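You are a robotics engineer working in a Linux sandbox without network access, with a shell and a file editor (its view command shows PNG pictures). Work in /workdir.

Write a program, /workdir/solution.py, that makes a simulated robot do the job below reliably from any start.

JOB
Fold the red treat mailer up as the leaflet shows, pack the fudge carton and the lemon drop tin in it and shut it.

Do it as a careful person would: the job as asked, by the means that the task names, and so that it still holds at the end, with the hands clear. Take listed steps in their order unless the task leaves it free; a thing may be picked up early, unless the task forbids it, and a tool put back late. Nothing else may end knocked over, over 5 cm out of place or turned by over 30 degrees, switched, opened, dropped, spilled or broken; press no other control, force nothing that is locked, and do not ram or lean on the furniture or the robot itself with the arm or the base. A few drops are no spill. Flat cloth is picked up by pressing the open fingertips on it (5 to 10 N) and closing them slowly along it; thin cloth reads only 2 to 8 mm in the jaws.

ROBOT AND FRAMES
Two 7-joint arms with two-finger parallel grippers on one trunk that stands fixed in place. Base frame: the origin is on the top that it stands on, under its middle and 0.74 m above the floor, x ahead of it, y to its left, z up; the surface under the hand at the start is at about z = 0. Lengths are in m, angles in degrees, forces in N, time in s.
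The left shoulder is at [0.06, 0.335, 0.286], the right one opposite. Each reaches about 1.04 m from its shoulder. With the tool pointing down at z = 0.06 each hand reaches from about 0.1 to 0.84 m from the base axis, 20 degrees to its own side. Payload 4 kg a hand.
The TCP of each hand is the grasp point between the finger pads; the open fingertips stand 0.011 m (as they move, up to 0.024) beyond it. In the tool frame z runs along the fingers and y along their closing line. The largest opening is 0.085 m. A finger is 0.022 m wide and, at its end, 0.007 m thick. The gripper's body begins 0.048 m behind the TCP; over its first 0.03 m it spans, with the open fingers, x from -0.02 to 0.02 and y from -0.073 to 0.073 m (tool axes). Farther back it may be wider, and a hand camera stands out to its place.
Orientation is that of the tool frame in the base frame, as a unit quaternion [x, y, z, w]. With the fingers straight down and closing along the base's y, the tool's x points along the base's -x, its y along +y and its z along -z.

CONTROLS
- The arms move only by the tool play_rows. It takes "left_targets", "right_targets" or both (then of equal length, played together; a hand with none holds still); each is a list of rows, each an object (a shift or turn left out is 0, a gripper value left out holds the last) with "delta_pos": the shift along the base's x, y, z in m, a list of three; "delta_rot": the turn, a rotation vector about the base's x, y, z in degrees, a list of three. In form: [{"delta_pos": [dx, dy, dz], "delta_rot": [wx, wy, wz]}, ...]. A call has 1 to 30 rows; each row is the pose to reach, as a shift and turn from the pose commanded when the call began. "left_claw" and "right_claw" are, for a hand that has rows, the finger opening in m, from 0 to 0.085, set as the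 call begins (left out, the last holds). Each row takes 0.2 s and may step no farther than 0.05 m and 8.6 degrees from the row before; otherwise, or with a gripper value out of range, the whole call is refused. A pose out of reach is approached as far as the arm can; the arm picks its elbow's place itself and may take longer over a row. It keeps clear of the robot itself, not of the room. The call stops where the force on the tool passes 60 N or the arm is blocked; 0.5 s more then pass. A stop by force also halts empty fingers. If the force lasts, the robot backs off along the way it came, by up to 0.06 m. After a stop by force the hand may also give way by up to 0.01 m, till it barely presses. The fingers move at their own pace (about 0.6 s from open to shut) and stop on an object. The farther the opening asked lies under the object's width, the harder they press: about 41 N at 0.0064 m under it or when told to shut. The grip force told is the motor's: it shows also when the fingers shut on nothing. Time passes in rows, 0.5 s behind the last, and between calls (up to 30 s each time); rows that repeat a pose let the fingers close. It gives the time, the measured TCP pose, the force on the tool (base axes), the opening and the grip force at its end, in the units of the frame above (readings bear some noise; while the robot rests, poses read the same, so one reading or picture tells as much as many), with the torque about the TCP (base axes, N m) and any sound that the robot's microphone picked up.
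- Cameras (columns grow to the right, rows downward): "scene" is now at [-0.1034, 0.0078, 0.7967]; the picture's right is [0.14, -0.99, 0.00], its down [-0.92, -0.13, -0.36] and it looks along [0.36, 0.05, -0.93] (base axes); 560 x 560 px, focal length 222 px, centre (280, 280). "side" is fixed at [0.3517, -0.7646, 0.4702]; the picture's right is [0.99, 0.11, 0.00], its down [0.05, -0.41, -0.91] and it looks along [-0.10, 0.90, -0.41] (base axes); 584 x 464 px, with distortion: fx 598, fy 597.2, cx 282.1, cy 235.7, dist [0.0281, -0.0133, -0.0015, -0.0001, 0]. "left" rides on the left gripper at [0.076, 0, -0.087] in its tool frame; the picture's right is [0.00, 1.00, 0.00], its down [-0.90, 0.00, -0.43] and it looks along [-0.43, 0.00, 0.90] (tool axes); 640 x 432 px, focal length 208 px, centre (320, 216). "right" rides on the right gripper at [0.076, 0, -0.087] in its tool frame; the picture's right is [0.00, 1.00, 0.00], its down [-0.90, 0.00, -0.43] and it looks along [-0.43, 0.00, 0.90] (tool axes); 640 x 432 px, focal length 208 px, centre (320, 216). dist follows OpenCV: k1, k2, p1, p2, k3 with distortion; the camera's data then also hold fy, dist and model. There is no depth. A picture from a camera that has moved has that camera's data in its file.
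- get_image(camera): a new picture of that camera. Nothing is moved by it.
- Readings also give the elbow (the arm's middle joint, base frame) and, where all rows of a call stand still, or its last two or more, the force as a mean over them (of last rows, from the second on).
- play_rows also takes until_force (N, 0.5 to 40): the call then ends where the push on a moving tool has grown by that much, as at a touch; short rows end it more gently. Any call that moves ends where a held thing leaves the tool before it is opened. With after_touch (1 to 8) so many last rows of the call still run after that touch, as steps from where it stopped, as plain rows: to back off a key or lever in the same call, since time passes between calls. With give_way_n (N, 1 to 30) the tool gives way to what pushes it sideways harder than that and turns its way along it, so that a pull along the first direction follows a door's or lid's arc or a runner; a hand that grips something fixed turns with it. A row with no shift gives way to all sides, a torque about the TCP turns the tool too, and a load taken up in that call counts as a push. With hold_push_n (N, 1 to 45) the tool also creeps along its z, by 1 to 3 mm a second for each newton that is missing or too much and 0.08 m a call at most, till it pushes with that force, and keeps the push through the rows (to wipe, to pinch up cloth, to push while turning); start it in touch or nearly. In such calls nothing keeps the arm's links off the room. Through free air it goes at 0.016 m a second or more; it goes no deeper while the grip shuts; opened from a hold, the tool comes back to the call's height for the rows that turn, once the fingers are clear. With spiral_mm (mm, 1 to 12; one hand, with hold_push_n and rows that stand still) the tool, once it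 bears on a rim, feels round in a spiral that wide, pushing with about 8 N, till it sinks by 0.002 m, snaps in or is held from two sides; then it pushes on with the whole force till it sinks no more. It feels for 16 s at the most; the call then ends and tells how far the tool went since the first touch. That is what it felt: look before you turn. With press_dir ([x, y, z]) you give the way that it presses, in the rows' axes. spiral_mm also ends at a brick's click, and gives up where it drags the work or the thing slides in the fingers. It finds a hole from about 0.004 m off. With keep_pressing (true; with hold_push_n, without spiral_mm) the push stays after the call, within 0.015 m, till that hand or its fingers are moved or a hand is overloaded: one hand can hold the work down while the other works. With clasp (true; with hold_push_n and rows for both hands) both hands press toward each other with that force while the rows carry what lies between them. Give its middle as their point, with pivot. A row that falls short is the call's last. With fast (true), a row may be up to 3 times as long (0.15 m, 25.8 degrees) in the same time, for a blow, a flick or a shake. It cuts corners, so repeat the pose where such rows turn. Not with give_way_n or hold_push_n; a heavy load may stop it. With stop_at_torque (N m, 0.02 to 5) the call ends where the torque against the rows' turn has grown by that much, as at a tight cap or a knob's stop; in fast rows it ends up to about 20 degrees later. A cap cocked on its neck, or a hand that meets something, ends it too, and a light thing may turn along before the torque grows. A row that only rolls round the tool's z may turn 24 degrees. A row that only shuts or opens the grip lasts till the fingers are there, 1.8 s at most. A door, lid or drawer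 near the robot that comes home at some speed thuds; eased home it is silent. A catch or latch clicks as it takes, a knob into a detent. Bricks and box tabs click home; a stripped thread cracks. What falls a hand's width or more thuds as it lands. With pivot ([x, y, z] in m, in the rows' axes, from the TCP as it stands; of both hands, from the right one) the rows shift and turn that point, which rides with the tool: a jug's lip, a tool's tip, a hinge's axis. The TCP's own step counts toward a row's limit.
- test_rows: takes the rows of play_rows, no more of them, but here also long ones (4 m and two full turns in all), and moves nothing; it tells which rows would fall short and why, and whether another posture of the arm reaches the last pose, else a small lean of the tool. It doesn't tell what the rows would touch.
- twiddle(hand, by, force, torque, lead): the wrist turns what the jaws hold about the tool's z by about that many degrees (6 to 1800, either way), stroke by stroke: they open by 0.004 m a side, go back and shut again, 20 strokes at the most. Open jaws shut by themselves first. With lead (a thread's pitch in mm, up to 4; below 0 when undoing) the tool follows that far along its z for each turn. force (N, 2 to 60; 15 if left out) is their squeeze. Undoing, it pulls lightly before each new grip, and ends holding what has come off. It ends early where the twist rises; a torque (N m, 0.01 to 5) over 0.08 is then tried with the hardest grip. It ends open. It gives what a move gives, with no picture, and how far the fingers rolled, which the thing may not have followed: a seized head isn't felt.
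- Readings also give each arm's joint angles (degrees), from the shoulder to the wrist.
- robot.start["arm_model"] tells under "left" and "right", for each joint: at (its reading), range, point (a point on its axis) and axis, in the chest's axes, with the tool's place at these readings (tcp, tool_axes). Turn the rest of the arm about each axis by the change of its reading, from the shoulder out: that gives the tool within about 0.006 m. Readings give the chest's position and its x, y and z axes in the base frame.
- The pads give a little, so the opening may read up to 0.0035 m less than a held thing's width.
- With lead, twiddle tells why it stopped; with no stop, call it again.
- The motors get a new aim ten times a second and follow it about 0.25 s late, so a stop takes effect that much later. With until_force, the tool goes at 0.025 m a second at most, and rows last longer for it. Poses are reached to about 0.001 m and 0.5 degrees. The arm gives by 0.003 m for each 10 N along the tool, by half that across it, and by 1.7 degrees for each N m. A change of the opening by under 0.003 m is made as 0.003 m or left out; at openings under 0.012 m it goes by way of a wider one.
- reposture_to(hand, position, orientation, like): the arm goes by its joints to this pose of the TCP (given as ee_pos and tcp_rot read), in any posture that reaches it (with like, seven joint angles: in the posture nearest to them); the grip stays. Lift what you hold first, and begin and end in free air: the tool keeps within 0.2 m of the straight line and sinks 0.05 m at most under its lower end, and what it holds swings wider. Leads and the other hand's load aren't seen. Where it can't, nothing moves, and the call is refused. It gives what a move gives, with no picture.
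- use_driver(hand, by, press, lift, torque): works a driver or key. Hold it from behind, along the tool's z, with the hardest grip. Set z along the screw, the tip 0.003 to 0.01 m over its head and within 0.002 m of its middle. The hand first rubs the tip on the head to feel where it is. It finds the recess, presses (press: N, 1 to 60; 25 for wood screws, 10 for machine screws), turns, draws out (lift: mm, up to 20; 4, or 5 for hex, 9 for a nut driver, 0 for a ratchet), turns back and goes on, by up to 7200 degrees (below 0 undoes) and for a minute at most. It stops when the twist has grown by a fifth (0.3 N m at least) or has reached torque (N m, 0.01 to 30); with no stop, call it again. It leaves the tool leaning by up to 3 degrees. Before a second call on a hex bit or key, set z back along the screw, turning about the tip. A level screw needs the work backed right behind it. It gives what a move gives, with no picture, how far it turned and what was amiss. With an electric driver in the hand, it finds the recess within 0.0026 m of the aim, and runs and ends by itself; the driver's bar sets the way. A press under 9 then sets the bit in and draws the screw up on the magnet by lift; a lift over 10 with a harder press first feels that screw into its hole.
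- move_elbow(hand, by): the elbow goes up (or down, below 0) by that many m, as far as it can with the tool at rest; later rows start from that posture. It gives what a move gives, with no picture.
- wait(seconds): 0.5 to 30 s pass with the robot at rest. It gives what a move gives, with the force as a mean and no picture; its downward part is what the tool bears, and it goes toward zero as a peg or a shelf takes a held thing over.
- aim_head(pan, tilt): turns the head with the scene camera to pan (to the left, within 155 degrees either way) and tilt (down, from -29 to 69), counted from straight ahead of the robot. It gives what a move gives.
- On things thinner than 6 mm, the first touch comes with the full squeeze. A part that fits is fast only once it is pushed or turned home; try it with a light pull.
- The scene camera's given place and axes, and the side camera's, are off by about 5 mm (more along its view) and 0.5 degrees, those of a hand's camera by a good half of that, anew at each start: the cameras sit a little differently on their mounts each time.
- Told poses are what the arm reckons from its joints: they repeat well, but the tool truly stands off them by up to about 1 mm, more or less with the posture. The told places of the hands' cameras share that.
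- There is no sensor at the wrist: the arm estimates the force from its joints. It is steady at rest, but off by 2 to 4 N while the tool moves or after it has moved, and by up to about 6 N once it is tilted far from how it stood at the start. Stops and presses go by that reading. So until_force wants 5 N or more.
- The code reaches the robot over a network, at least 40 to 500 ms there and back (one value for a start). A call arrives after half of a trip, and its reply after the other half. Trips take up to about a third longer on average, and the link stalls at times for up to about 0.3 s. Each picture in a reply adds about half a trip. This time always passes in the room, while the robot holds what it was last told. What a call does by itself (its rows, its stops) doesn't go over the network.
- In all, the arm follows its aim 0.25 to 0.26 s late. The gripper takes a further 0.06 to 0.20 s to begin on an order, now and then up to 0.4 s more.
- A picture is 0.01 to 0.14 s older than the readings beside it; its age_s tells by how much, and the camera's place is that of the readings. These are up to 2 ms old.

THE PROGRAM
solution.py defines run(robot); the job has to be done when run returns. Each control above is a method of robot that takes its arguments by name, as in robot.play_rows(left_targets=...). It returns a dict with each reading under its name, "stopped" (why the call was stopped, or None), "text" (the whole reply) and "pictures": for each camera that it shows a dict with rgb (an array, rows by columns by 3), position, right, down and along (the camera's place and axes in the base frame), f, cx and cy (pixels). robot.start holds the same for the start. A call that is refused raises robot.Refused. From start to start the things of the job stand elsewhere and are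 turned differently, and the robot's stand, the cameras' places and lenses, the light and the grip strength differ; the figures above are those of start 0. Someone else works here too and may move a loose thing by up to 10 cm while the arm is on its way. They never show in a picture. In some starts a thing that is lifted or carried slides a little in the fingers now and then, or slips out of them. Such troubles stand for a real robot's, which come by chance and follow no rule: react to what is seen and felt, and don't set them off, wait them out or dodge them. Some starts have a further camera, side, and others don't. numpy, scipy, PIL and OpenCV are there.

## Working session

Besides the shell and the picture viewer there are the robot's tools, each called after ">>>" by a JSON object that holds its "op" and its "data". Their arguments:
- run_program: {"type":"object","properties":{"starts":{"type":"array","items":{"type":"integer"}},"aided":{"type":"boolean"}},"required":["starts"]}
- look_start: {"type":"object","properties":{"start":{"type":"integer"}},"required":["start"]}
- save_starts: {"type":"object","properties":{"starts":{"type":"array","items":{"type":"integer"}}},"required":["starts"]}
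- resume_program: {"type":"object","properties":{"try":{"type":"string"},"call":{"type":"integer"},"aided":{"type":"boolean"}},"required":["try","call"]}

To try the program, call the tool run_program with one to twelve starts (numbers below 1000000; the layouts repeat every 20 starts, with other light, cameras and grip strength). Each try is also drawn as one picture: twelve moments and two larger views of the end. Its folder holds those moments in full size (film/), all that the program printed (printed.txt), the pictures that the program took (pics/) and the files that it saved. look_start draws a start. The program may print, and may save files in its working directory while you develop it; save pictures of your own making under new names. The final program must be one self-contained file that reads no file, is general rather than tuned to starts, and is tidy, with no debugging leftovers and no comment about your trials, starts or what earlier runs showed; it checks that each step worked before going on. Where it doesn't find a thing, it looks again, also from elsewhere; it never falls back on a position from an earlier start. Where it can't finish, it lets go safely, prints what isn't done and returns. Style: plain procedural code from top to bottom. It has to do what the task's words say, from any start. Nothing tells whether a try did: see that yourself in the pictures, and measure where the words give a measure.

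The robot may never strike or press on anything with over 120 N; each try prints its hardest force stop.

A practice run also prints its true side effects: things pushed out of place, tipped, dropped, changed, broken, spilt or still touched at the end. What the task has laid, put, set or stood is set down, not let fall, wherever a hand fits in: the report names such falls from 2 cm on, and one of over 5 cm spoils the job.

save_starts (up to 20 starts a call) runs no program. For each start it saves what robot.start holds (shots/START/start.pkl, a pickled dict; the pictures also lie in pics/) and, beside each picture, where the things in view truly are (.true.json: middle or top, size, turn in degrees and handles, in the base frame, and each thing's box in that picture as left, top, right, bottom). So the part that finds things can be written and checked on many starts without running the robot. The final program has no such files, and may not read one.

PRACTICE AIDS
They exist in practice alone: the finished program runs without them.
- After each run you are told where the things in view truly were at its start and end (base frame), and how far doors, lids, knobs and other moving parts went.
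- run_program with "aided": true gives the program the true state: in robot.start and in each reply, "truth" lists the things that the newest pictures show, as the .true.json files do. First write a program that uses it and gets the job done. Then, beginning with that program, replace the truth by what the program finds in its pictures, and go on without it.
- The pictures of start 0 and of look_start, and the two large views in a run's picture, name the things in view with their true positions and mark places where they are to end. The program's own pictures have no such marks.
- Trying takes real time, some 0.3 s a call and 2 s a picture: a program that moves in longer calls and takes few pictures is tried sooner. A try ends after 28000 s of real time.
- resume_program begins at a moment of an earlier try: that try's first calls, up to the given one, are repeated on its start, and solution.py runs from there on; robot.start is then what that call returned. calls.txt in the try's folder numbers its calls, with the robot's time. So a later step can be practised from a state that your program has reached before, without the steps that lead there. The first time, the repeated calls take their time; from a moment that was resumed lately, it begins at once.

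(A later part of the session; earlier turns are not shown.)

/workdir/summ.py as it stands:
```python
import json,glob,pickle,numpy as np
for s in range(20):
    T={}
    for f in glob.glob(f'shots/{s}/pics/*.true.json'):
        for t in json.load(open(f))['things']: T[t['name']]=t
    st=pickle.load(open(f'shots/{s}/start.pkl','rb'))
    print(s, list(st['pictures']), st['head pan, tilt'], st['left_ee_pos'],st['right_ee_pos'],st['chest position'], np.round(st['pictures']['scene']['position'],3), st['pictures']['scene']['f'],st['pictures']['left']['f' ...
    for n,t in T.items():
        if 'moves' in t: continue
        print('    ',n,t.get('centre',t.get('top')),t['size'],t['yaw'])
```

View /workdir/runs/060_start13/film.png

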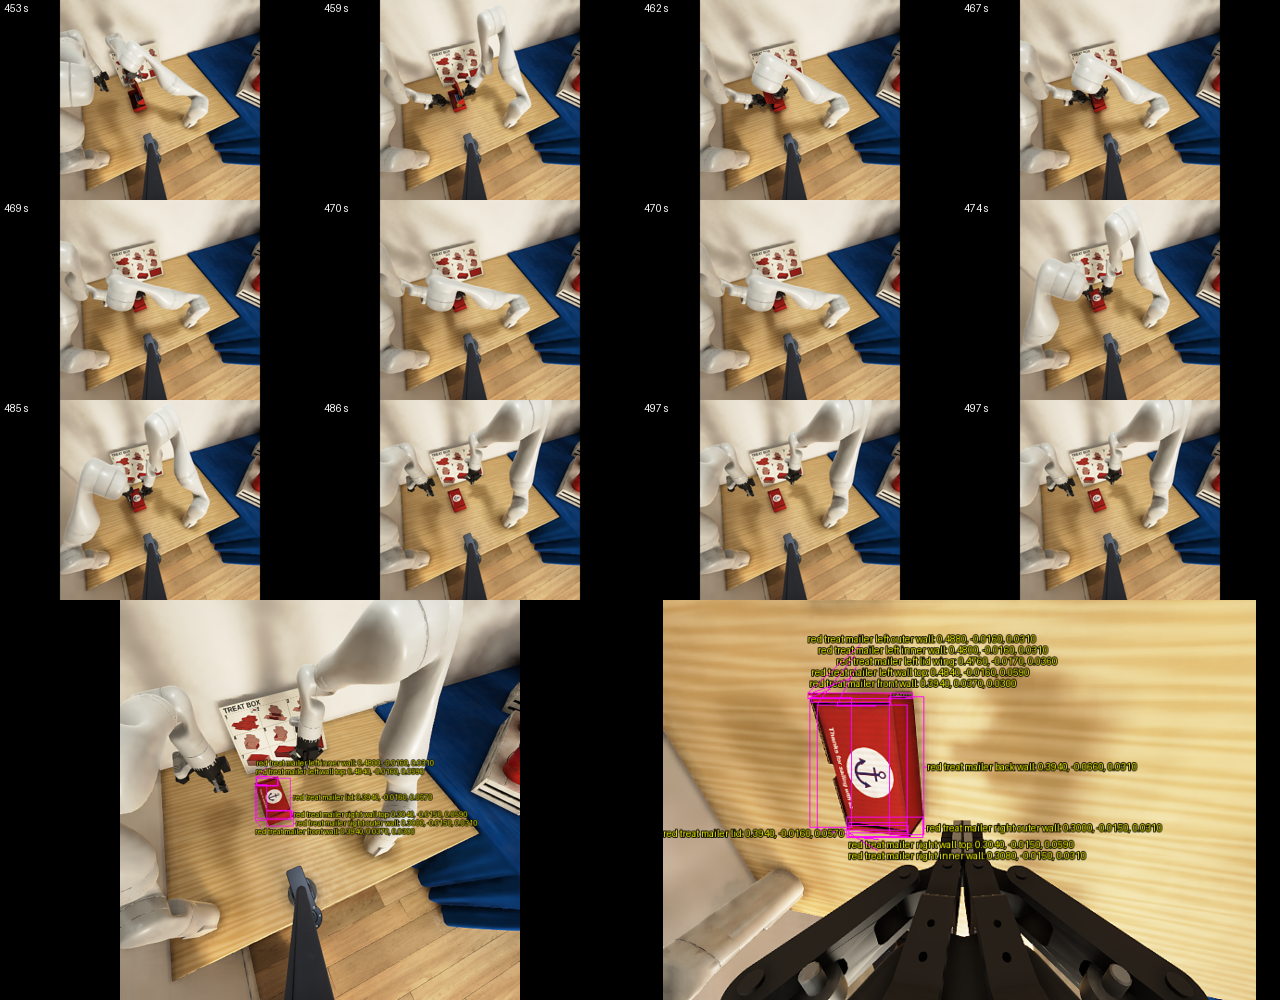

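```bash
cd /workdir && cp -r dev dev_backup_2030 2>/dev/null
python3 summ.py | cut -c1-170; cat dev/ortho.py dev/top.py
```

```text
0 ['scene', 'right', 'left', 'side'] [7.8, 68.8] [0.4351, 0.1487, 0.3418] [0.4181, -0.1921, 0.3372] [0.0001, 0.0001, 0.2858] [-0.103  0.008  0.797] 222.0 208.5 208.5
     red treat mailer [0.297, 0.115, 0.002] [0.186, 0.103, 0.003] -28.0
     fudge carton [0.249, -0.233, 0.009] [0.095, 0.042, 0.018] -180.0
     red treat mailer inside [0.299, 0.119, 0.003] [0.142, 0.076] -28.0
     lemon drop tin [0.233, -0.081, 0.009] [0.051, 0.051, 0.017] 96.0
     mailer leaflet [0.681, 0.2, 0.133] [0.42, 0.193, 0.265] -91.0
1 ['scene', 'right', 'left', 'side'] [-10.6, 63.9] [0.3719, -0.0559, 0.34] [0.4623, -0.5937, 0.2551] [-0.0001, 0.0, 0.2858] [-0.098 -0.012  0.802] 279.4 208.5 208.5
     red treat mailer [0.201, -0.024, 0.002] [0.186, 0.103, 0.003] -136.0
     fudge carton [0.197, -0.305, 0.009] [0.095, 0.042, 0.018] -114.0
     red treat mailer inside [0.204, -0.027, 0.003] [0.142, 0.076] -136.0
     lemon drop tin [0.383, -0.338, 0.009] [0.051, 0.051, 0.017] -173.0
     mailer leaflet [0.623, -0.082, 0.133] [0.42, 0.193, 0.265] -84.0
2 ['scene', 'right', 'left', 'side'] [-2.7, 68.8] [0.4427, 0.1246, 0.2622] [0.5012, -0.2087, 0.2469] [0.0002, 0.0001, 0.2859] [-0.103 -0.003  0.797] 215.7 208.5 208.5
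     red treat mailer [0.272, -0.136, 0.002] [0.186, 0.103, 0.003] 63.0
     fudge carton [0.098, 0.208, 0.009] [0.095, 0.042, 0.018] 16.0
     red treat mailer inside [0.269, -0.134, 0.003] [0.142, 0.076] 63.0
     lemon drop tin [0.201, 0.141, 0.009] [0.051, 0.051, 0.017] -149.0
3 ['scene', 'right', 'left', 'side'] [-6.5, 61.9] [0.4998, 0.3228, 0.3004] [0.4424, -0.1281, 0.2838] [0.0001, -0.0001, 0.2858] [-0.094 -0.008  0.804] 274.6 208.5 208.5
     red treat mailer [0.322, 0.154, 0.002] [0.186, 0.103, 0.003] 83.0
     fudge carton [0.222, -0.066, 0.009] [0.095, 0.042, 0.018] -23.0
     red treat mailer inside [0.318, 0.154, 0.003] [0.142, 0.076] 83.0
     lemon drop tin [0.216, -0.198, 0.009] [0.051, 0.051, 0.017] 118.0
     mailer leaflet [0.658, 0.115, 0.133] [0.42, 0.193, 0.265] -82.0
4 ['scene', 'right', 'left', 'side'] [-10.2, 62.9] [0.4533, 0.0776, 0.3346] [0.4531, -0.3005, 0.3309] [0.0, 0.0, 0.286] [-0.096 -0.012  0.803] 237.7 208.5 208.5
     red treat mailer [0.285, -0.172, 0.002] [0.186, 0.103, 0.003] 70.0
     fudge carton [0.381, 0.161, 0.009] [0.095, 0.042, 0.018] 78.0
     red treat mailer inside [0.281, -0.171, 0.003] [0.142, 0.076] 70.0
     lemon drop tin [0.249, 0.097, 0.009] [0.051, 0.051, 0.017] -16.0
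5 ['scene', 'right', 'left', 'side'] [-5.2, 56.9] [0.5066, 0.3112, 0.236] [0.5106, -0.1849, 0.2373] [-0.0, 0.0001, 0.2856] [-0.088 -0.007  0.81 ] 228.5 208.5 208.5
     red treat mailer [0.249, 0.139, 0.002] [0.186, 0.103, 0.003] -96.0
     fudge carton [0.251, -0.114, 0.009] [0.095, 0.042, 0.018] -162.0
     red treat mailer inside [0.253, 0.138, 0.003] [0.142, 0.076] -96.0
     lemon drop tin [0.362, -0.204, 0.009] [0.051, 0.051, 0.017] 10.0
     mailer leaflet [0.699, 0.212, 0.133] [0.42, 0.193, 0.265] -91.0
6 ['scene', 'right', 'left', 'side'] [1.4, 58.1] [0.4766, 0.2612, 0.259] [0.4871, -0.24, 0.3053] [0.0001, -0.0001, 0.2858] [-0.089  0.002  0.809] 261.1 208.5 208.5
     red treat mailer [0.32, 0.131, 0.002] [0.186, 0.103, 0.003] 101.0
     fudge carton [0.194, -0.201, 0.009] [0.095, 0.042, 0.018] -158.0
     red treat mailer inside [0.316, 0.13, 0.003] [0.142, 0.076] 101.0
     lemon drop tin [0.412, -0.16, 0.009] [0.051, 0.051, 0.017] 172.0
     mailer leaflet [0.637, 0.252, 0.133] [0.42, 0.193, 0.265] -74.0
7 ['scene', 'right', 'left', 'side'] [-6.1, 52.8] [0.4116, 0.2048, 0.309] [0.4973, -0.2203, 0.2476] [0.0001, 0.0001, 0.2858] [-0.084 -0.008  0.815] 228.0 208.5 208.5
     red treat mailer [0.375, 0.115, 0.002] [0.186, 0.103, 0.003] 40.0
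     fudge carton [0.456, -0.075, 0.009] [0.095, 0.042, 0.018] 88.0
     red treat mailer inside [0.372, 0.118, 0.003] [0.142, 0.076] 40.0
     lemon drop tin [0.208, -0.129, 0.009] [0.051, 0.051, 0.017] -114.0
     mailer leaflet [0.669, 0.186, 0.133] [0.42, 0.193, 0.265] -95.0
8 ['scene', 'right', 'left', 'side'] [-4.1, 68.8] [0.4043, 0.2202, 0.3386] [0.4459, -0.1138, 0.2605] [0.0002, 0.0002, 0.2857] [-0.103 -0.004  0.797] 261.2 208.5 208.5
     red treat mailer [0.256, 0.175, 0.002] [0.186, 0.103, 0.003] -113.0
     fudge carton [0.435, -0.175, 0.009] [0.095, 0.042, 0.018] 79.0
     red treat mailer inside [0.26, 0.174, 0.003] [0.142, 0.076] -113.0
     lemon drop tin [0.137, -0.165, 0.009] [0.051, 0.051, 0.017] -24.0
     mailer leaflet [0.674, 0.091, 0.133] [0.42, 0.193, 0.265] -93.0
9 ['scene', 'right', 'left', 'side'] [6.3, 60.0] [0.4683, 0.2757, 0.3204] [0.4565, -0.0568, 0.2832] [0.0001, 0.0001, 0.2858] [-0.092  0.008  0.806] 283.5 208.5 208.5
     red treat mailer [0.198, 0.223, 0.002] [0.186, 0.103, 0.003] -93.0
     fudge carton [0.365, -0.12, 0.009] [0.095, 0.042, 0.018] -76.0
     red treat mailer inside [0.202, 0.223, 0.003] [0.142, 0.076] -93.0
     lemon drop tin [0.425, -0.264, 0.009] [0.051, 0.051, 0.017] 50.0
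     mailer leaflet [0.677, 0.15, 0.133] [0.42, 0.193, 0.265] -96.0
10 ['scene', 'right', 'left', 'side'] [10.3, 68.1] [0.4622, 0.2861, 0.3349] [0.4345, -0.1519, 0.2789] [0.0, -0.0, 0.2858] [-0.103  0.01   0.797] 238.8 208.5 208.5
     red treat mailer [0.386, 0.141, 0.002] [0.186, 0.103, 0.003] 106.0
     fudge carton [0.384, -0.13, 0.009] [0.095, 0.042, 0.018] -89.0
     red treat mailer inside [0.382, 0.14, 0.003] [0.142, 0.076] 106.0
     lemon drop tin [0.132, -0.115, 0.009] [0.051, 0.051, 0.017] -180.0
     mailer leaflet [0.638, 0.146, 0.133] [0.42, 0.193, 0.265] -84.0
11 ['scene', 'right', 'left', 'side'] [-6.3, 52.9] [0.4371, 0.1441, 0.3089] [0.4881, -0.2416, 0.2576] [0.0001, -0.0001, 0.2861] [-0.084 -0.008  0.815] 225.9 208.5 208.5
     red treat mailer [0.297, 0.151, 0.002] [0.186, 0.103, 0.003] -168.0
     fudge carton [0.238, -0.227, 0.009] [0.095, 0.042, 0.018] -161.0
     red treat mailer inside [0.298, 0.147, 0.003] [0.142, 0.076] -168.0
     lemon drop tin [0.352, -0.206, 0.009] [0.051, 0.051, 0.017] 160.0
     mailer leaflet [0.67, -0.01, 0.133] [0.42, 0.193, 0.265] -85.0
12 ['scene', 'right', 'left', 'side'] [-8.5, 68.8] [0.4913, 0.2324, 0.2335] [0.5001, -0.2127, 0.2632] [-0.0001, -0.0001, 0.2859] [-0.103 -0.008  0.797] 254.1 208.5 208.5
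     red treat mailer [0.291, 0.125, 0.002] [0.186, 0.103, 0.003] -27.0
     fudge carton [0.349, -0.066, 0.009] [0.095, 0.042, 0.018] 177.0
     red treat mailer inside [0.293, 0.128, 0.003] [0.142, 0.076] -27.0
     lemon drop tin [0.251, -0.192, 0.009] [0.051, 0.051, 0.017] -142.0
     mailer leaflet [0.663, 0.154, 0.133] [0.42, 0.193, 0.265] -94.0
13 ['scene', 'right', 'left', 'side'] [-22.5, 60.1] [0.3726, -0.0557, 0.2519] [0.417, -0.5621, 0.2873] [0.0001, 0.0001, 0.2858] [-0.097 -0.026  0.806] 290.2 208.5 208.5
     red treat mailer [0.36, -0.087, 0.002] [0.186, 0.103, 0.003] -29.0
     fudge carton [0.44, -0.376, 0.009] [0.095, 0.042, 0.018] -93.0
     red treat mailer inside [0.362, -0.084, 0.003] [0.142, 0.076] -29.0
     lemon drop tin [0.256, -0.338, 0.009] [0.051, 0.051, 0.017] -63.0
14 ['scene', 'right', 'left', 'side'] [-37.6, 52.4] [0.4523, -0.0811, 0.2789] [0.5035, -0.5591, 0.2509] [-0.0001, 0.0002, 0.2856] [-0.099 -0.047  0.816] 243.0 208.5 208.5
     red treat mailer [0.362, -0.13, 0.002] [0.186, 0.103, 0.003] 122.0
     fudge carton [0.378, -0.386, 0.009] [0.095, 0.042, 0.018] -95.0
     red treat mailer inside [0.359, -0.132, 0.003] [0.142, 0.076] 122.0
     lemon drop tin [0.223, -0.417, 0.009] [0.051, 0.051, 0.017] 44.0
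     mailer leaflet [0.639, -0.118, 0.133] [0.42, 0.193, 0.265] -92.0
15 ['scene', 'right', 'left', 'side'] [7.3, 60.2] [0.5045, 0.2766, 0.3] [0.448, -0.1043, 0.3113] [-0.0, 0.0001, 0.2857] [-0.092  0.009  0.806] 234.4 208.5 208.5
     red treat mailer [0.331, 0.129, 0.002] [0.186, 0.103, 0.003] -166.0
     fudge carton [0.215, -0.122, 0.009] [0.095, 0.042, 0.018] 36.0
     red treat mailer inside [0.332, 0.125, 0.003] [0.142, 0.076] -166.0
     lemon drop tin [0.554, -0.109, 0.009] [0.051, 0.051, 0.017] -11.0
     mailer leaflet [0.699, 0.175, 0.133] [0.42, 0.193, 0.265] -90.0
16 ['scene', 'right', 'left', 'side'] [-18.9, 62.1] [0.5378, -0.0796, 0.3108] [0.3842, -0.5618, 0.2391] [0.0002, -0.0001, 0.2857] [-0.098 -0.021  0.804] 249.9 208.5 208.5
     red treat mailer [0.238, -0.101, 0.002] [0.186, 0.103, 0.003] -118.0
     fudge carton [0.434, -0.335, 0.009] [0.095, 0.042, 0.018] 150.0
     red treat mailer inside [0.241, -0.103, 0.003] [0.142, 0.076] -118.0
     lemon drop tin [0.207, -0.329, 0.009] [0.051, 0.051, 0.017] 12.0
     mailer leaflet [0.627, -0.093, 0.133] [0.42, 0.193, 0.265] -93.0
17 ['scene', 'right', 'left', 'side'] [-5.8, 59.2] [0.4145, 0.2, 0.3408] [0.4217, -0.1835, 0.3285] [0.0001, -0.0, 0.2857] [-0.091 -0.007  0.807] 245.4 208.5 208.5
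     red treat mailer [0.271, 0.098, 0.002] [0.186, 0.103, 0.003] -82.0
     fudge carton [0.256, -0.17, 0.009] [0.095, 0.042, 0.018] -50.0
     red treat mailer inside [0.275, 0.098, 0.003] [0.142, 0.076] -82.0
     lemon drop tin [0.398, -0.135, 0.009] [0.051, 0.051, 0.017] 88.0
     mailer leaflet [0.692, 0.151, 0.133] [0.42, 0.193, 0.265] -88.0
18 ['scene', 'right', 'left', 'side'] [7.4, 55.9] [0.4693, 0.2734, 0.2373] [0.4352, -0.1487, 0.2848] [0.0001, 0.0001, 0.2859] [-0.088  0.01   0.811] 247.1 208.5 208.5
     red treat mailer [0.546, 0.045, 0.002] [0.186, 0.103, 0.003] 155.0
     fudge carton [0.248, -0.135, 0.009] [0.095, 0.042, 0.018] -148.0
     red treat mailer inside [0.545, 0.042, 0.003] [0.142, 0.076] 155.0
     lemon drop tin [0.225, 0.217, 0.009] [0.051, 0.051, 0.017] 30.0
     mailer leaflet [0.48, -0.33, 0.133] [0.42, 0.193, 0.265] 180.0
19 ['scene', 'right', 'left', 'side'] [5.5, 63.0] [0.5231, 0.3458, 0.2613] [0.4381, -0.14, 0.2737] [0.0, 0.0, 0.2858] [-0.096  0.006  0.803] 229.7 208.5 208.5
     red treat mailer [0.181, 0.139, 0.002] [0.186, 0.103, 0.003] -87.0
     fudge carton [0.377, -0.255, 0.009] [0.095, 0.042, 0.018] -32.0
     red treat mailer inside [0.185, 0.139, 0.003] [0.142, 0.076] -87.0
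     lemon drop tin [0.5, 0.014, 0.009] [0.051, 0.051, 0.017] -55.0
     mailer leaflet [0.684, 0.238, 0.133] [0.42, 0.193, 0.265] -93.0
import numpy as np,cv2,json,glob,sys
from PIL import Image
def load(f):
    c=json.load(open(f[:-4]+'.json')); c['rgb']=np.array(Image.open(f).convert('RGB')); return c
def proj(c,P):
    d=P-np.array(c['position']); z=d@np.array(c['along'])
    x=d@np.array(c['right'])/z; y=d@np.array(c['down'])/z
    if 'dist' in c:
        k1,k2,p1,p2,k3=c['dist']; r=x*x+y*y; g=1+k1*r+k2*r*r+k3*r**3
        x,y=x*g+2*p1*x*y+p2*(r+2*x*x), y*g+p1*(r+2*y*y)+2*p2*x*y
    return np.stack([c['cx']+c['f']*x,c['cy']+c.get('fy',c['f'])*y],-1),z
if __name__=='__main__':
    fs=sorted(glob.glob('runs/003_start0/pics/*left.png'))[4:]
    s=3
    X,Y=np.meshgrid(np.arange(-240*s,240*s)/s/1000,np.arange(280*s,-130*s,-1)/s/1000)
    a=np.radians(-27.7)
    P=np.stack([0.297+X*np.cos(a)-Y*np.sin(a),0.115+X*np.sin(a)+Y*np.cos(a),0*X+0.003],-1)
    best=np.full(X.shape,9.);out=np.zeros(X.shape+(3,),np.uint8)
    for f in fs:
        c=load(f);uv,z=proj(c,P)
        im=cv2.remap(c['rgb'],(uv[...,0]-.5).astype('f'),(uv[...,1]-.5).astype('f'),cv2.INTER_CUBIC)
        ok=(uv[...,0]>2)&(uv[...,0]<637)&(uv[...,1]>2)&(uv[...,1]<245)
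        d=np.linalg.norm(P-c['position'],axis=-1)
        m=ok&(d<best);out[m]=im[m];best[m]=d[m]
    for x in range(-240,240,20):
        cv2.line(out,((x+240)*s,0),((x+240)*s,2000),(0,0,255) if x%100==0 else (130,130,255),1); cv2.putText(out,str(x),((x+240)*s+2,12),0,.4,(0,0,0))
    for y in range(-120,280,20):
        cv2.line(out,(0,(280-y)*s),(2000,(280-y)*s),(0,0,255) if y%100==0 else (130,130,255),1); cv2.putText(out,str(y),(2,(280-y)*s-2),0,.4,(0,0,0))
    Image.fromarray(out).save('v.png')
import numpy as np,cv2,sys
sys.path.insert(0,'dev')
from ortho import *
s=280
Y,X=np.meshgrid(np.arange(0.7*s,-0.7*s,-1)/s,np.arange(0.9*s,-0.3*s,-1)/s)
P=np.stack([X,Y,0*X],-1);ims=[]
for k in range(20):
    c=load(f'shots/{k}/pics/000_scene.png');uv,z=proj(c,P)
    im=cv2.remap(c['rgb'],(uv[...,0]-.5).astype('f'),(uv[...,1]-.5).astype('f'),cv2.INTER_LINEAR)
    for x in np.arange(-.2,.9,.2):
        for y in np.arange(-.6,.7,.2): cv2.circle(im,(int((.7-y)*s),int((.9-x)*s)),2 if abs(x)+abs(y)>.01 else 4,(0,255,0),-1)
    cv2.putText(im,str(k),(5,25),0,.9,(0,0,0),2);ims.append(im)
Image.fromarray(np.vstack([np.hstack(ims[i*5:i*5+5]) for i in range(4)])).save('v.png')
```

```bash
cd /workdir; ls; cat mk.sh; cat dev/p0_core.py dev/p1_arm.py dev/p2_place.py
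```

```text
__pycache__
all.png
dev
dev_backup_2030
mk.sh
pics
runs
shots
solution.py
start0
summ.py
t.py
t2.py
v.png
v1.png
#!/bin/bash
# usage: mk.sh 'body of run'   -> solution.py (dev build)
cd /workdir; (cat dev/p[0-9]_*.py dev/dbg.py; python3 - "$1" <<'P'
import sys,textwrap
print("\ndef run(robot):\n    begin(robot)\n    try:\n"+textwrap.indent(sys.argv[1],' '*8)+"\n    except GiveUp as e:\n        LOOK['GIVEUP']=('side','scene'); note('GIVEUP', str(e))")
P
) > solution.py; python3 -m py_compile solution.py
import re

import numpy as np
import cv2
from scipy.optimize import least_squares
from scipy.spatial.transform import Rotation

# ---------------------------------------------------------------- moving the hands
# A hand pose is [x, y, z, turn, lean_x, lean_y] in the base frame: the TCP, the compass direction of the
# camera side of the hand, and how far the wrist leans toward +x and +y.

HANDS = ("left", "right")
TURN_FROM = {"left": -225.0, "right": -135.0}   # the wrist's travel spans a full turn from here
FINGERS_DOWN = Rotation.from_euler("x", 180, degrees=True)
CARD = 3.1

state = {}


class GiveUp(Exception):
    """A step could not be brought about."""


def unit(angle):
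    return np.array([np.cos(np.radians(angle)), np.sin(np.radians(angle))])


def turned(points, angle):
    c, s = unit(angle)
    return np.asarray(points, float) @ np.array([[c, s], [-s, c]])


def wrap(angle):
    return (angle + 180.0) % 360.0 - 180.0


def orientation(pose):
    lean = Rotation.from_rotvec([-pose[5], pose[4], 0.0], degrees=True)
    return lean * Rotation.from_euler("z", pose[3], degrees=True) * FINGERS_DOWN


def tip_length(opening):
    """How far the fingertips stand beyond the TCP."""
    return np.sqrt(57.5 ** 2 - (opening / 2 - 5.7) ** 2) - 33.2


def pose_from(position, rot, near):
    """The pose with this position and orientation whose turn lies nearest to 'near'."""
    tail = rot.apply([0, 0, -1.0])
    lean = tail[:2] / max(np.hypot(*tail[:2]), 1e-9) * np.degrees(np.arccos(np.clip(tail[2], -1, 1)))
    side = (Rotation.from_rotvec([lean[1], -lean[0], 0.0], degrees=True) * rot).apply([1.0, 0, 0])
    return np.r_[position, near + wrap(np.degrees(np.arctan2(side[1], side[0])) - near), lean]


def measured(hand):
    reading = state["reading"]
    roll = reading[hand + "_joint angles"][6] * (-1 if hand == "left" else 1)
    return pose_from(1000 * np.array(reading[hand + "_ee_pos"]), Rotation.from_quat(reading[hand + "_tcp_rot"]),
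                     state["pose"][hand][3] if hand in state["pose"] else roll)


def force(hand):
    return np.array(state["reading"][hand + "_force"], float)


def opening(hand):
    return 1000 * state["reading"][hand + "_gripper_width"]


def at(hand, tip, turn, lean=(0, 0), jaws=0.0, nose=(0, 0), frame=None):
    """Pose that puts the fingertips' middle, or the point 'nose' (tool x, y) beside it, at 'tip' of a frame."""
    x, y, yaw = state["box"] if frame is None else frame
    pose = np.zeros(6)
    pose[3] = TURN_FROM[hand] + (turn + yaw - TURN_FROM[hand]) % 360
    pose[4:] = turned(lean, yaw)
    pose[:3] = np.r_[turned(tip[:2], yaw) + (x, y), tip[2]] - orientation(pose).apply([*nose, tip_length(jaws)])
    return pose


def raised(pose, by):
    return pose + np.array([0, 0, by, 0, 0, 0])


def in_rows(start, way, speed, count=None):
    """Even steps along the waypoints: 'speed' mm a second at the most, and within a row's turn."""
    knots = np.array([start, *way])
    steps = np.diff(knots, axis=0)
    spin = np.hypot(steps[:, 4], steps[:, 5]) + np.abs(steps[:, 3])
    length = np.maximum(np.linalg.norm(steps[:, :3], axis=1) / (0.2 * speed), spin / 8.2)
    if count is None:
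        cuts = np.maximum(np.ceil(length - 1e-6), 1).astype(int)
        return [a + step * (i + 1) / n for a, step, n in zip(knots, steps, cuts) for i in range(n)]
    along = np.r_[0, np.cumsum(length + 1e-6)]
    return [np.array([np.interp(t, along, column) for column in knots.T])
            for t in np.linspace(0, along[-1], count + 1)[1:]]


def play(rows, jaws, carrying=False, **options):
    """Play the hands' rows, 30 to a call; False if the robot stopped them."""
    claws = {hand + "_claw": float(width) / 1000 for hand, width in jaws.items() if width is not None}
    while any(rows.values()):
        targets = {}
        for hand, poses in rows.items():
            start = state["pose"][hand]
            back = orientation(start).inv()
            targets[hand + "_targets"] = [
                {"delta_pos": ((pose[:3] - start[:3]) / 1000).tolist(),
                 "delta_rot": (orientation(pose) * back).as_rotvec(degrees=True).tolist()} for pose in poses[:30]]
            state["pose"][hand] = poses[:30][-1]
        state["reading"] = state["robot"].play_rows(**targets, **claws, **options)
        stopped, claws = state["reading"]["stopped"], {}
        state["clicks"] = state.get("clicks", 0) + ("click" in state["reading"]["text"])
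        if not stopped:
            rows = {hand: poses[30:] for hand, poses in rows.items()}
            continue
        # A stop leaves both hands where they stand, without any push.
        wanted, state["pose"] = state["pose"], {hand: measured(hand) for hand in HANDS}
        if carrying or "left the tool" not in stopped:
            return False
        # The robot takes card that both fingers only touched for a load: go on from where it stopped.
        row = re.search(r"row (\d+)", stopped)
        row = min(int(row.group(1)) if row else 30, len(poses[:30])) - 1
        rest = {hand: rows[hand][row:] if hand in rows else [wanted[hand]] * len(poses[row:]) for hand in HANDS}
        count = max(len(in_rows(state["pose"][hand], rest[hand][:1], 150.0)) for hand in HANDS)
        rows = {hand: in_rows(state["pose"][hand], rest[hand][:1], 150.0, count) + rest[hand][1:] for hand in HANDS}
    return True


def go(hand, way, speed=200.0, jaws=None, pause=0.0, **options):
    """Move one hand along waypoints, then stay there for 'pause' seconds."""
    rows = in_rows(state["pose"][hand], way, speed)
    done = play({hand: rows + rows[-1:] * int(round(pause / 0.2))}, {hand: jaws}, **options)
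    if not done and "until_force" not in options:
        raise GiveUp("the %s hand was stopped: %s" % (hand, state["reading"]["stopped"]))
    return done


def fly(ways, speed=220.0, jaws=None):
    """Move one or both hands along waypoints that end in free air, and make sure they got there."""
    rows = {hand: in_rows(state["pose"][hand], way, speed) for hand, way in ways.items()}
    count = max(len(poses) for poses in rows.values())
    if not play({hand: poses + poses[-1:] * (count - len(poses)) for hand, poses in rows.items()}, jaws or {}):
        raise GiveUp("a hand was stopped on its way: %s" % state["reading"]["stopped"])
    for hand, way in ways.items():
        for attempt in range(3):
            off = measured(hand) - way[-1]
            if np.linalg.norm(off[:3]) < 2.0 and np.abs(off[3:]).max() < 1.5:
                break
            if attempt == 2:
                raise GiveUp("the %s hand does not get to its place" % hand)
            state["pose"][hand] = measured(hand)
            go(hand, way[-1:], 100.0)


def set_jaws(hand, width, pause=0.4):
    go(hand, [state["pose"][hand]], jaws=width, pause=pause)


def over(hand, pose, height):
    """Waypoints up to a height, across, and down to the pose."""
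    here = state["pose"][hand]
    up, across = raised(here, max(height - here[2], 0)), raised(pose, max(height - pose[2], 0))
    return [up, across, pose]


def press(hand, pose, newtons=25.0):
    """Lower the fingertips onto the card at this pose until the arm's give bears on it with about that force."""
    before = force(hand)[2]
    depth = 1.5 + 0.3 * newtons
    go(hand, [raised(pose, 3), pose, raised(pose, -depth)], 60.0)
    for attempt in range(3):
        missing = newtons - (force(hand)[2] - before)
        if missing < 0.25 * newtons:
            return depth
        depth += min(0.3 * missing, 4.0)
        go(hand, [raised(pose, -depth)], 30.0)
    raise GiveUp("the %s hand finds nothing to press on" % hand)
# ---------------------------------------------------------------- keeping the elbows in

def arm_at(hand, joints):
    """TCP, tool orientation and elbow for these joint angles, from the robot's own arm model."""
    model, start = state["arms"][hand], state["reading"]
    rot, shift, elbow = Rotation.from_matrix(np.array(start["chest axes"]).T), np.array(start["chest position"]), None
    for index, (angle, zero, point, axis) in enumerate(zip(joints, model["at"], model["point"], model["axis"])):
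        place = rot.apply(point) + shift
        if index == 3:
            elbow = place
        rot = rot * Rotation.from_rotvec(np.array(axis) * (angle - zero), degrees=True)
        shift = place - rot.apply(point)
    tool = rot * Rotation.from_matrix(np.array(model["tool_axes"]).T)
    return 1000 * (rot.apply(model["tcp"]) + shift), tool, 1000 * elbow


def set_elbow(hand, out, pose=None):
    """Swing the elbow until it stands 'out' mm from the robot's middle, and the hand through free air to a pose."""
    pose = state["pose"][hand] = state["pose"][hand] if pose is None else pose
    goal = orientation(pose)

    def misses(joints):
        tcp, tool, elbow = arm_at(hand, joints)
        return np.r_[tcp - pose[:3], 300 * (tool * goal.inv()).as_rotvec(),
                     0.1 * (elbow[1] - (out if hand == "left" else -out))]
    low, high = np.array(state["arms"][hand]["range"]).T + [[4.0], [-4.0]]
    low[[1, 5]] = 5.0
    fits = [least_squares(misses, (60, 25, 60, 115, -40, 60, roll), bounds=(low, high), max_nfev=25)
            for roll in (-90, 90)]
    joints = min(fits, key=lambda fit: fit.cost).x
    state["reading"] = state["robot"].reposture_to(hand=hand, position=(pose[:3] / 1000).tolist(),
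                                                   orientation=goal.as_quat().tolist(), like=joints.tolist())

# ---------------------------------------------------------------- bringing the flat blank into place

WALLS_POSE = np.array([285.0, -105.0, 0.0])     # lid to the left: front and back wall face the two arms
SIDES_POSE = np.array([410.0, 0.0, 90.0])      # lid ahead: the two side walls face the two arms
TURNING_SPOT = np.array([282.0, 8.0])           # the blank can make a full turn about here
BLANK_MIDDLE = np.array([0.0, 39.0])            # middle of the smallest circle round the blank
ROBOT_FEET = np.array([[35.0, 0.0], [60.0, 330.0], [60.0, -330.0]])
SHOULDERS = {"left": np.array([60.0, 335.0, 286.0]), "right": np.array([60.0, -335.0, 286.0])}
# Pairs of inside corners of the blank's outline: a fingertip in each, and it cannot get away.
CAGES = [np.array(pair) for side in (1.0, -1.0) for pair in (
    [(137 * side, 53), (-137 * side, -53)], [(82 * side, 202), (-137 * side, -53)])]


def room_for(hand, poses):
    """Least margin to the robot's feet, the elbow's fold and the wrist's stops, up to the first pose without any."""
    margins = []
    for pose in poses:
        parts = pose[:3] + orientation(pose).apply([(0, 0, -60), (0, 55, -60), (0, -55, -60), (85, 0, -100),
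                                                    (-25, 0, -100), (0, 0, -310)])
        margin = min(np.linalg.norm(parts[:5, None, :2] - ROBOT_FEET, axis=2).min() - 62,
                     np.linalg.norm(parts[5] - SHOULDERS[hand]) - 258, 150 - abs(pose[3] - TURN_FROM[hand] - 180))
        if margin < 0:
            break
        margins.append(margin)
    return np.array(margins)


def blank_way(start):
    """Poses of the blank on its way: to the turning spot, round, and on to where the walls are folded."""
    start = np.r_[start[:2], wrap(start[2])]
    knots = [start]
    if abs(start[2]) > 12:
        knots += [np.r_[TURNING_SPOT - turned(BLANK_MIDDLE, yaw), yaw]
                  for yaw in np.linspace(start[2], 0, int(abs(start[2]) / 6) + 2)]
    knots.append(WALLS_POSE)
    way = [start]
    for a, b in zip(knots, knots[1:]):
        count = int(max(np.linalg.norm(b[:2] - a[:2]) / 22, abs(b[2] - a[2]) / 6)) + 1
        way += [a + (b - a) * (i + 1) / count for i in range(count)]
    return way


def nook_pose(hand, grip, box, gap=0.0, z=0.0):
    """Shut fingers leaning into an inside corner of the blank, 'gap' clear of both its edges."""
    corner, quarter, lean = grip
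    out = np.sign(corner)
    nose = -np.round([out @ unit(quarter), out @ unit(quarter - 90)]) * (11, 7)
    pose = at(hand, (*(corner + out * (gap + 0.5)), z), quarter, -out * lean, nose=nose, frame=box)
    pose[3] = quarter + box[2]
    return pose


def best_cage(way):
    """The pair of corners, and the hands' turns in them, that takes the blank farthest along its way."""
    options = []
    for pair in CAGES + [pair[::-1] for pair in CAGES]:
        across = np.degrees(np.arctan2(*(pair[0] - pair[1])[::-1]))
        usable = way[:np.argmin([abs(wrap(box[2] + across - 90)) < 82 for box in way] + [False])]
        if len(usable) < 2:
            continue
        best = {}
        for hand, corner in zip(HANDS, pair):
            scores = []
            first = int(round((TURN_FROM[hand] - way[0][2]) / 90)) * 90
            for lean, cost in (((9, 9), 0), ((18, 1), 100), ((1, 18), 100)):
                for quarter in range(first, first + 361, 90):
                    grip = corner, quarter, lean
                    margins = room_for(hand, (nook_pose(hand, grip, box) for box in usable))
                    scores.append((len(margins), np.minimum(margins, 60).sum() / max(len(margins), 1) - cost, grip))
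            best[hand] = max(scores, key=lambda score: score[:2])
        options.append((min(best[hand][0] for hand in HANDS), sum(best[hand][1] for hand in HANDS),
                        {hand: best[hand][2] for hand in HANDS}))
    reach, _, grips = max(options, key=lambda option: option[:2], default=(0, 0, None))
    if reach < 2:
        raise GiveUp("the hands cannot get at the blank's corners")
    return way[:reach], grips


def shove_blank():
    """Cage the blank between two fingertips on the table and take it as far along its way as they can."""
    way, grips = best_cage(blank_way(state["box"]))

    def both(box, gap, z):
        return {hand: nook_pose(hand, grips[hand], box, gap, z) for hand in HANDS}
    fly({hand: over(hand, pose, 90) for hand, pose in both(way[0], 10, 15).items()}, jaws=dict.fromkeys(HANDS, 0))
    note("cage", len(way), str({h: (*g[0].astype(int).tolist(), *g[1:]) for h, g in grips.items()}), way[-1])
    steps = [both(way[0], 10, z) for z in (7, 1, -1.2)] + [both(way[0], gap, -1.2) for gap in (6, 2, 2)]
    steps += [both(box, 2, -1.2) for box in way[1:]] + [both(way[-1], gap, -1.2) for gap in (2, 1, 0.5, 0.5, 4, 6)]
    steps += [both(way[-1], 6, z) for z in (10, 50)]
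    if not play({hand: [step[hand] for step in steps] for hand in HANDS}, {}):
        raise GiveUp("the blank does not slide: %s" % state["reading"]["stopped"])
    state["box"] = way[-1]
    note("shoved", err())
    fly({hand: [pose] for hand, pose in both(way[-1], 6, 70).items()})
```

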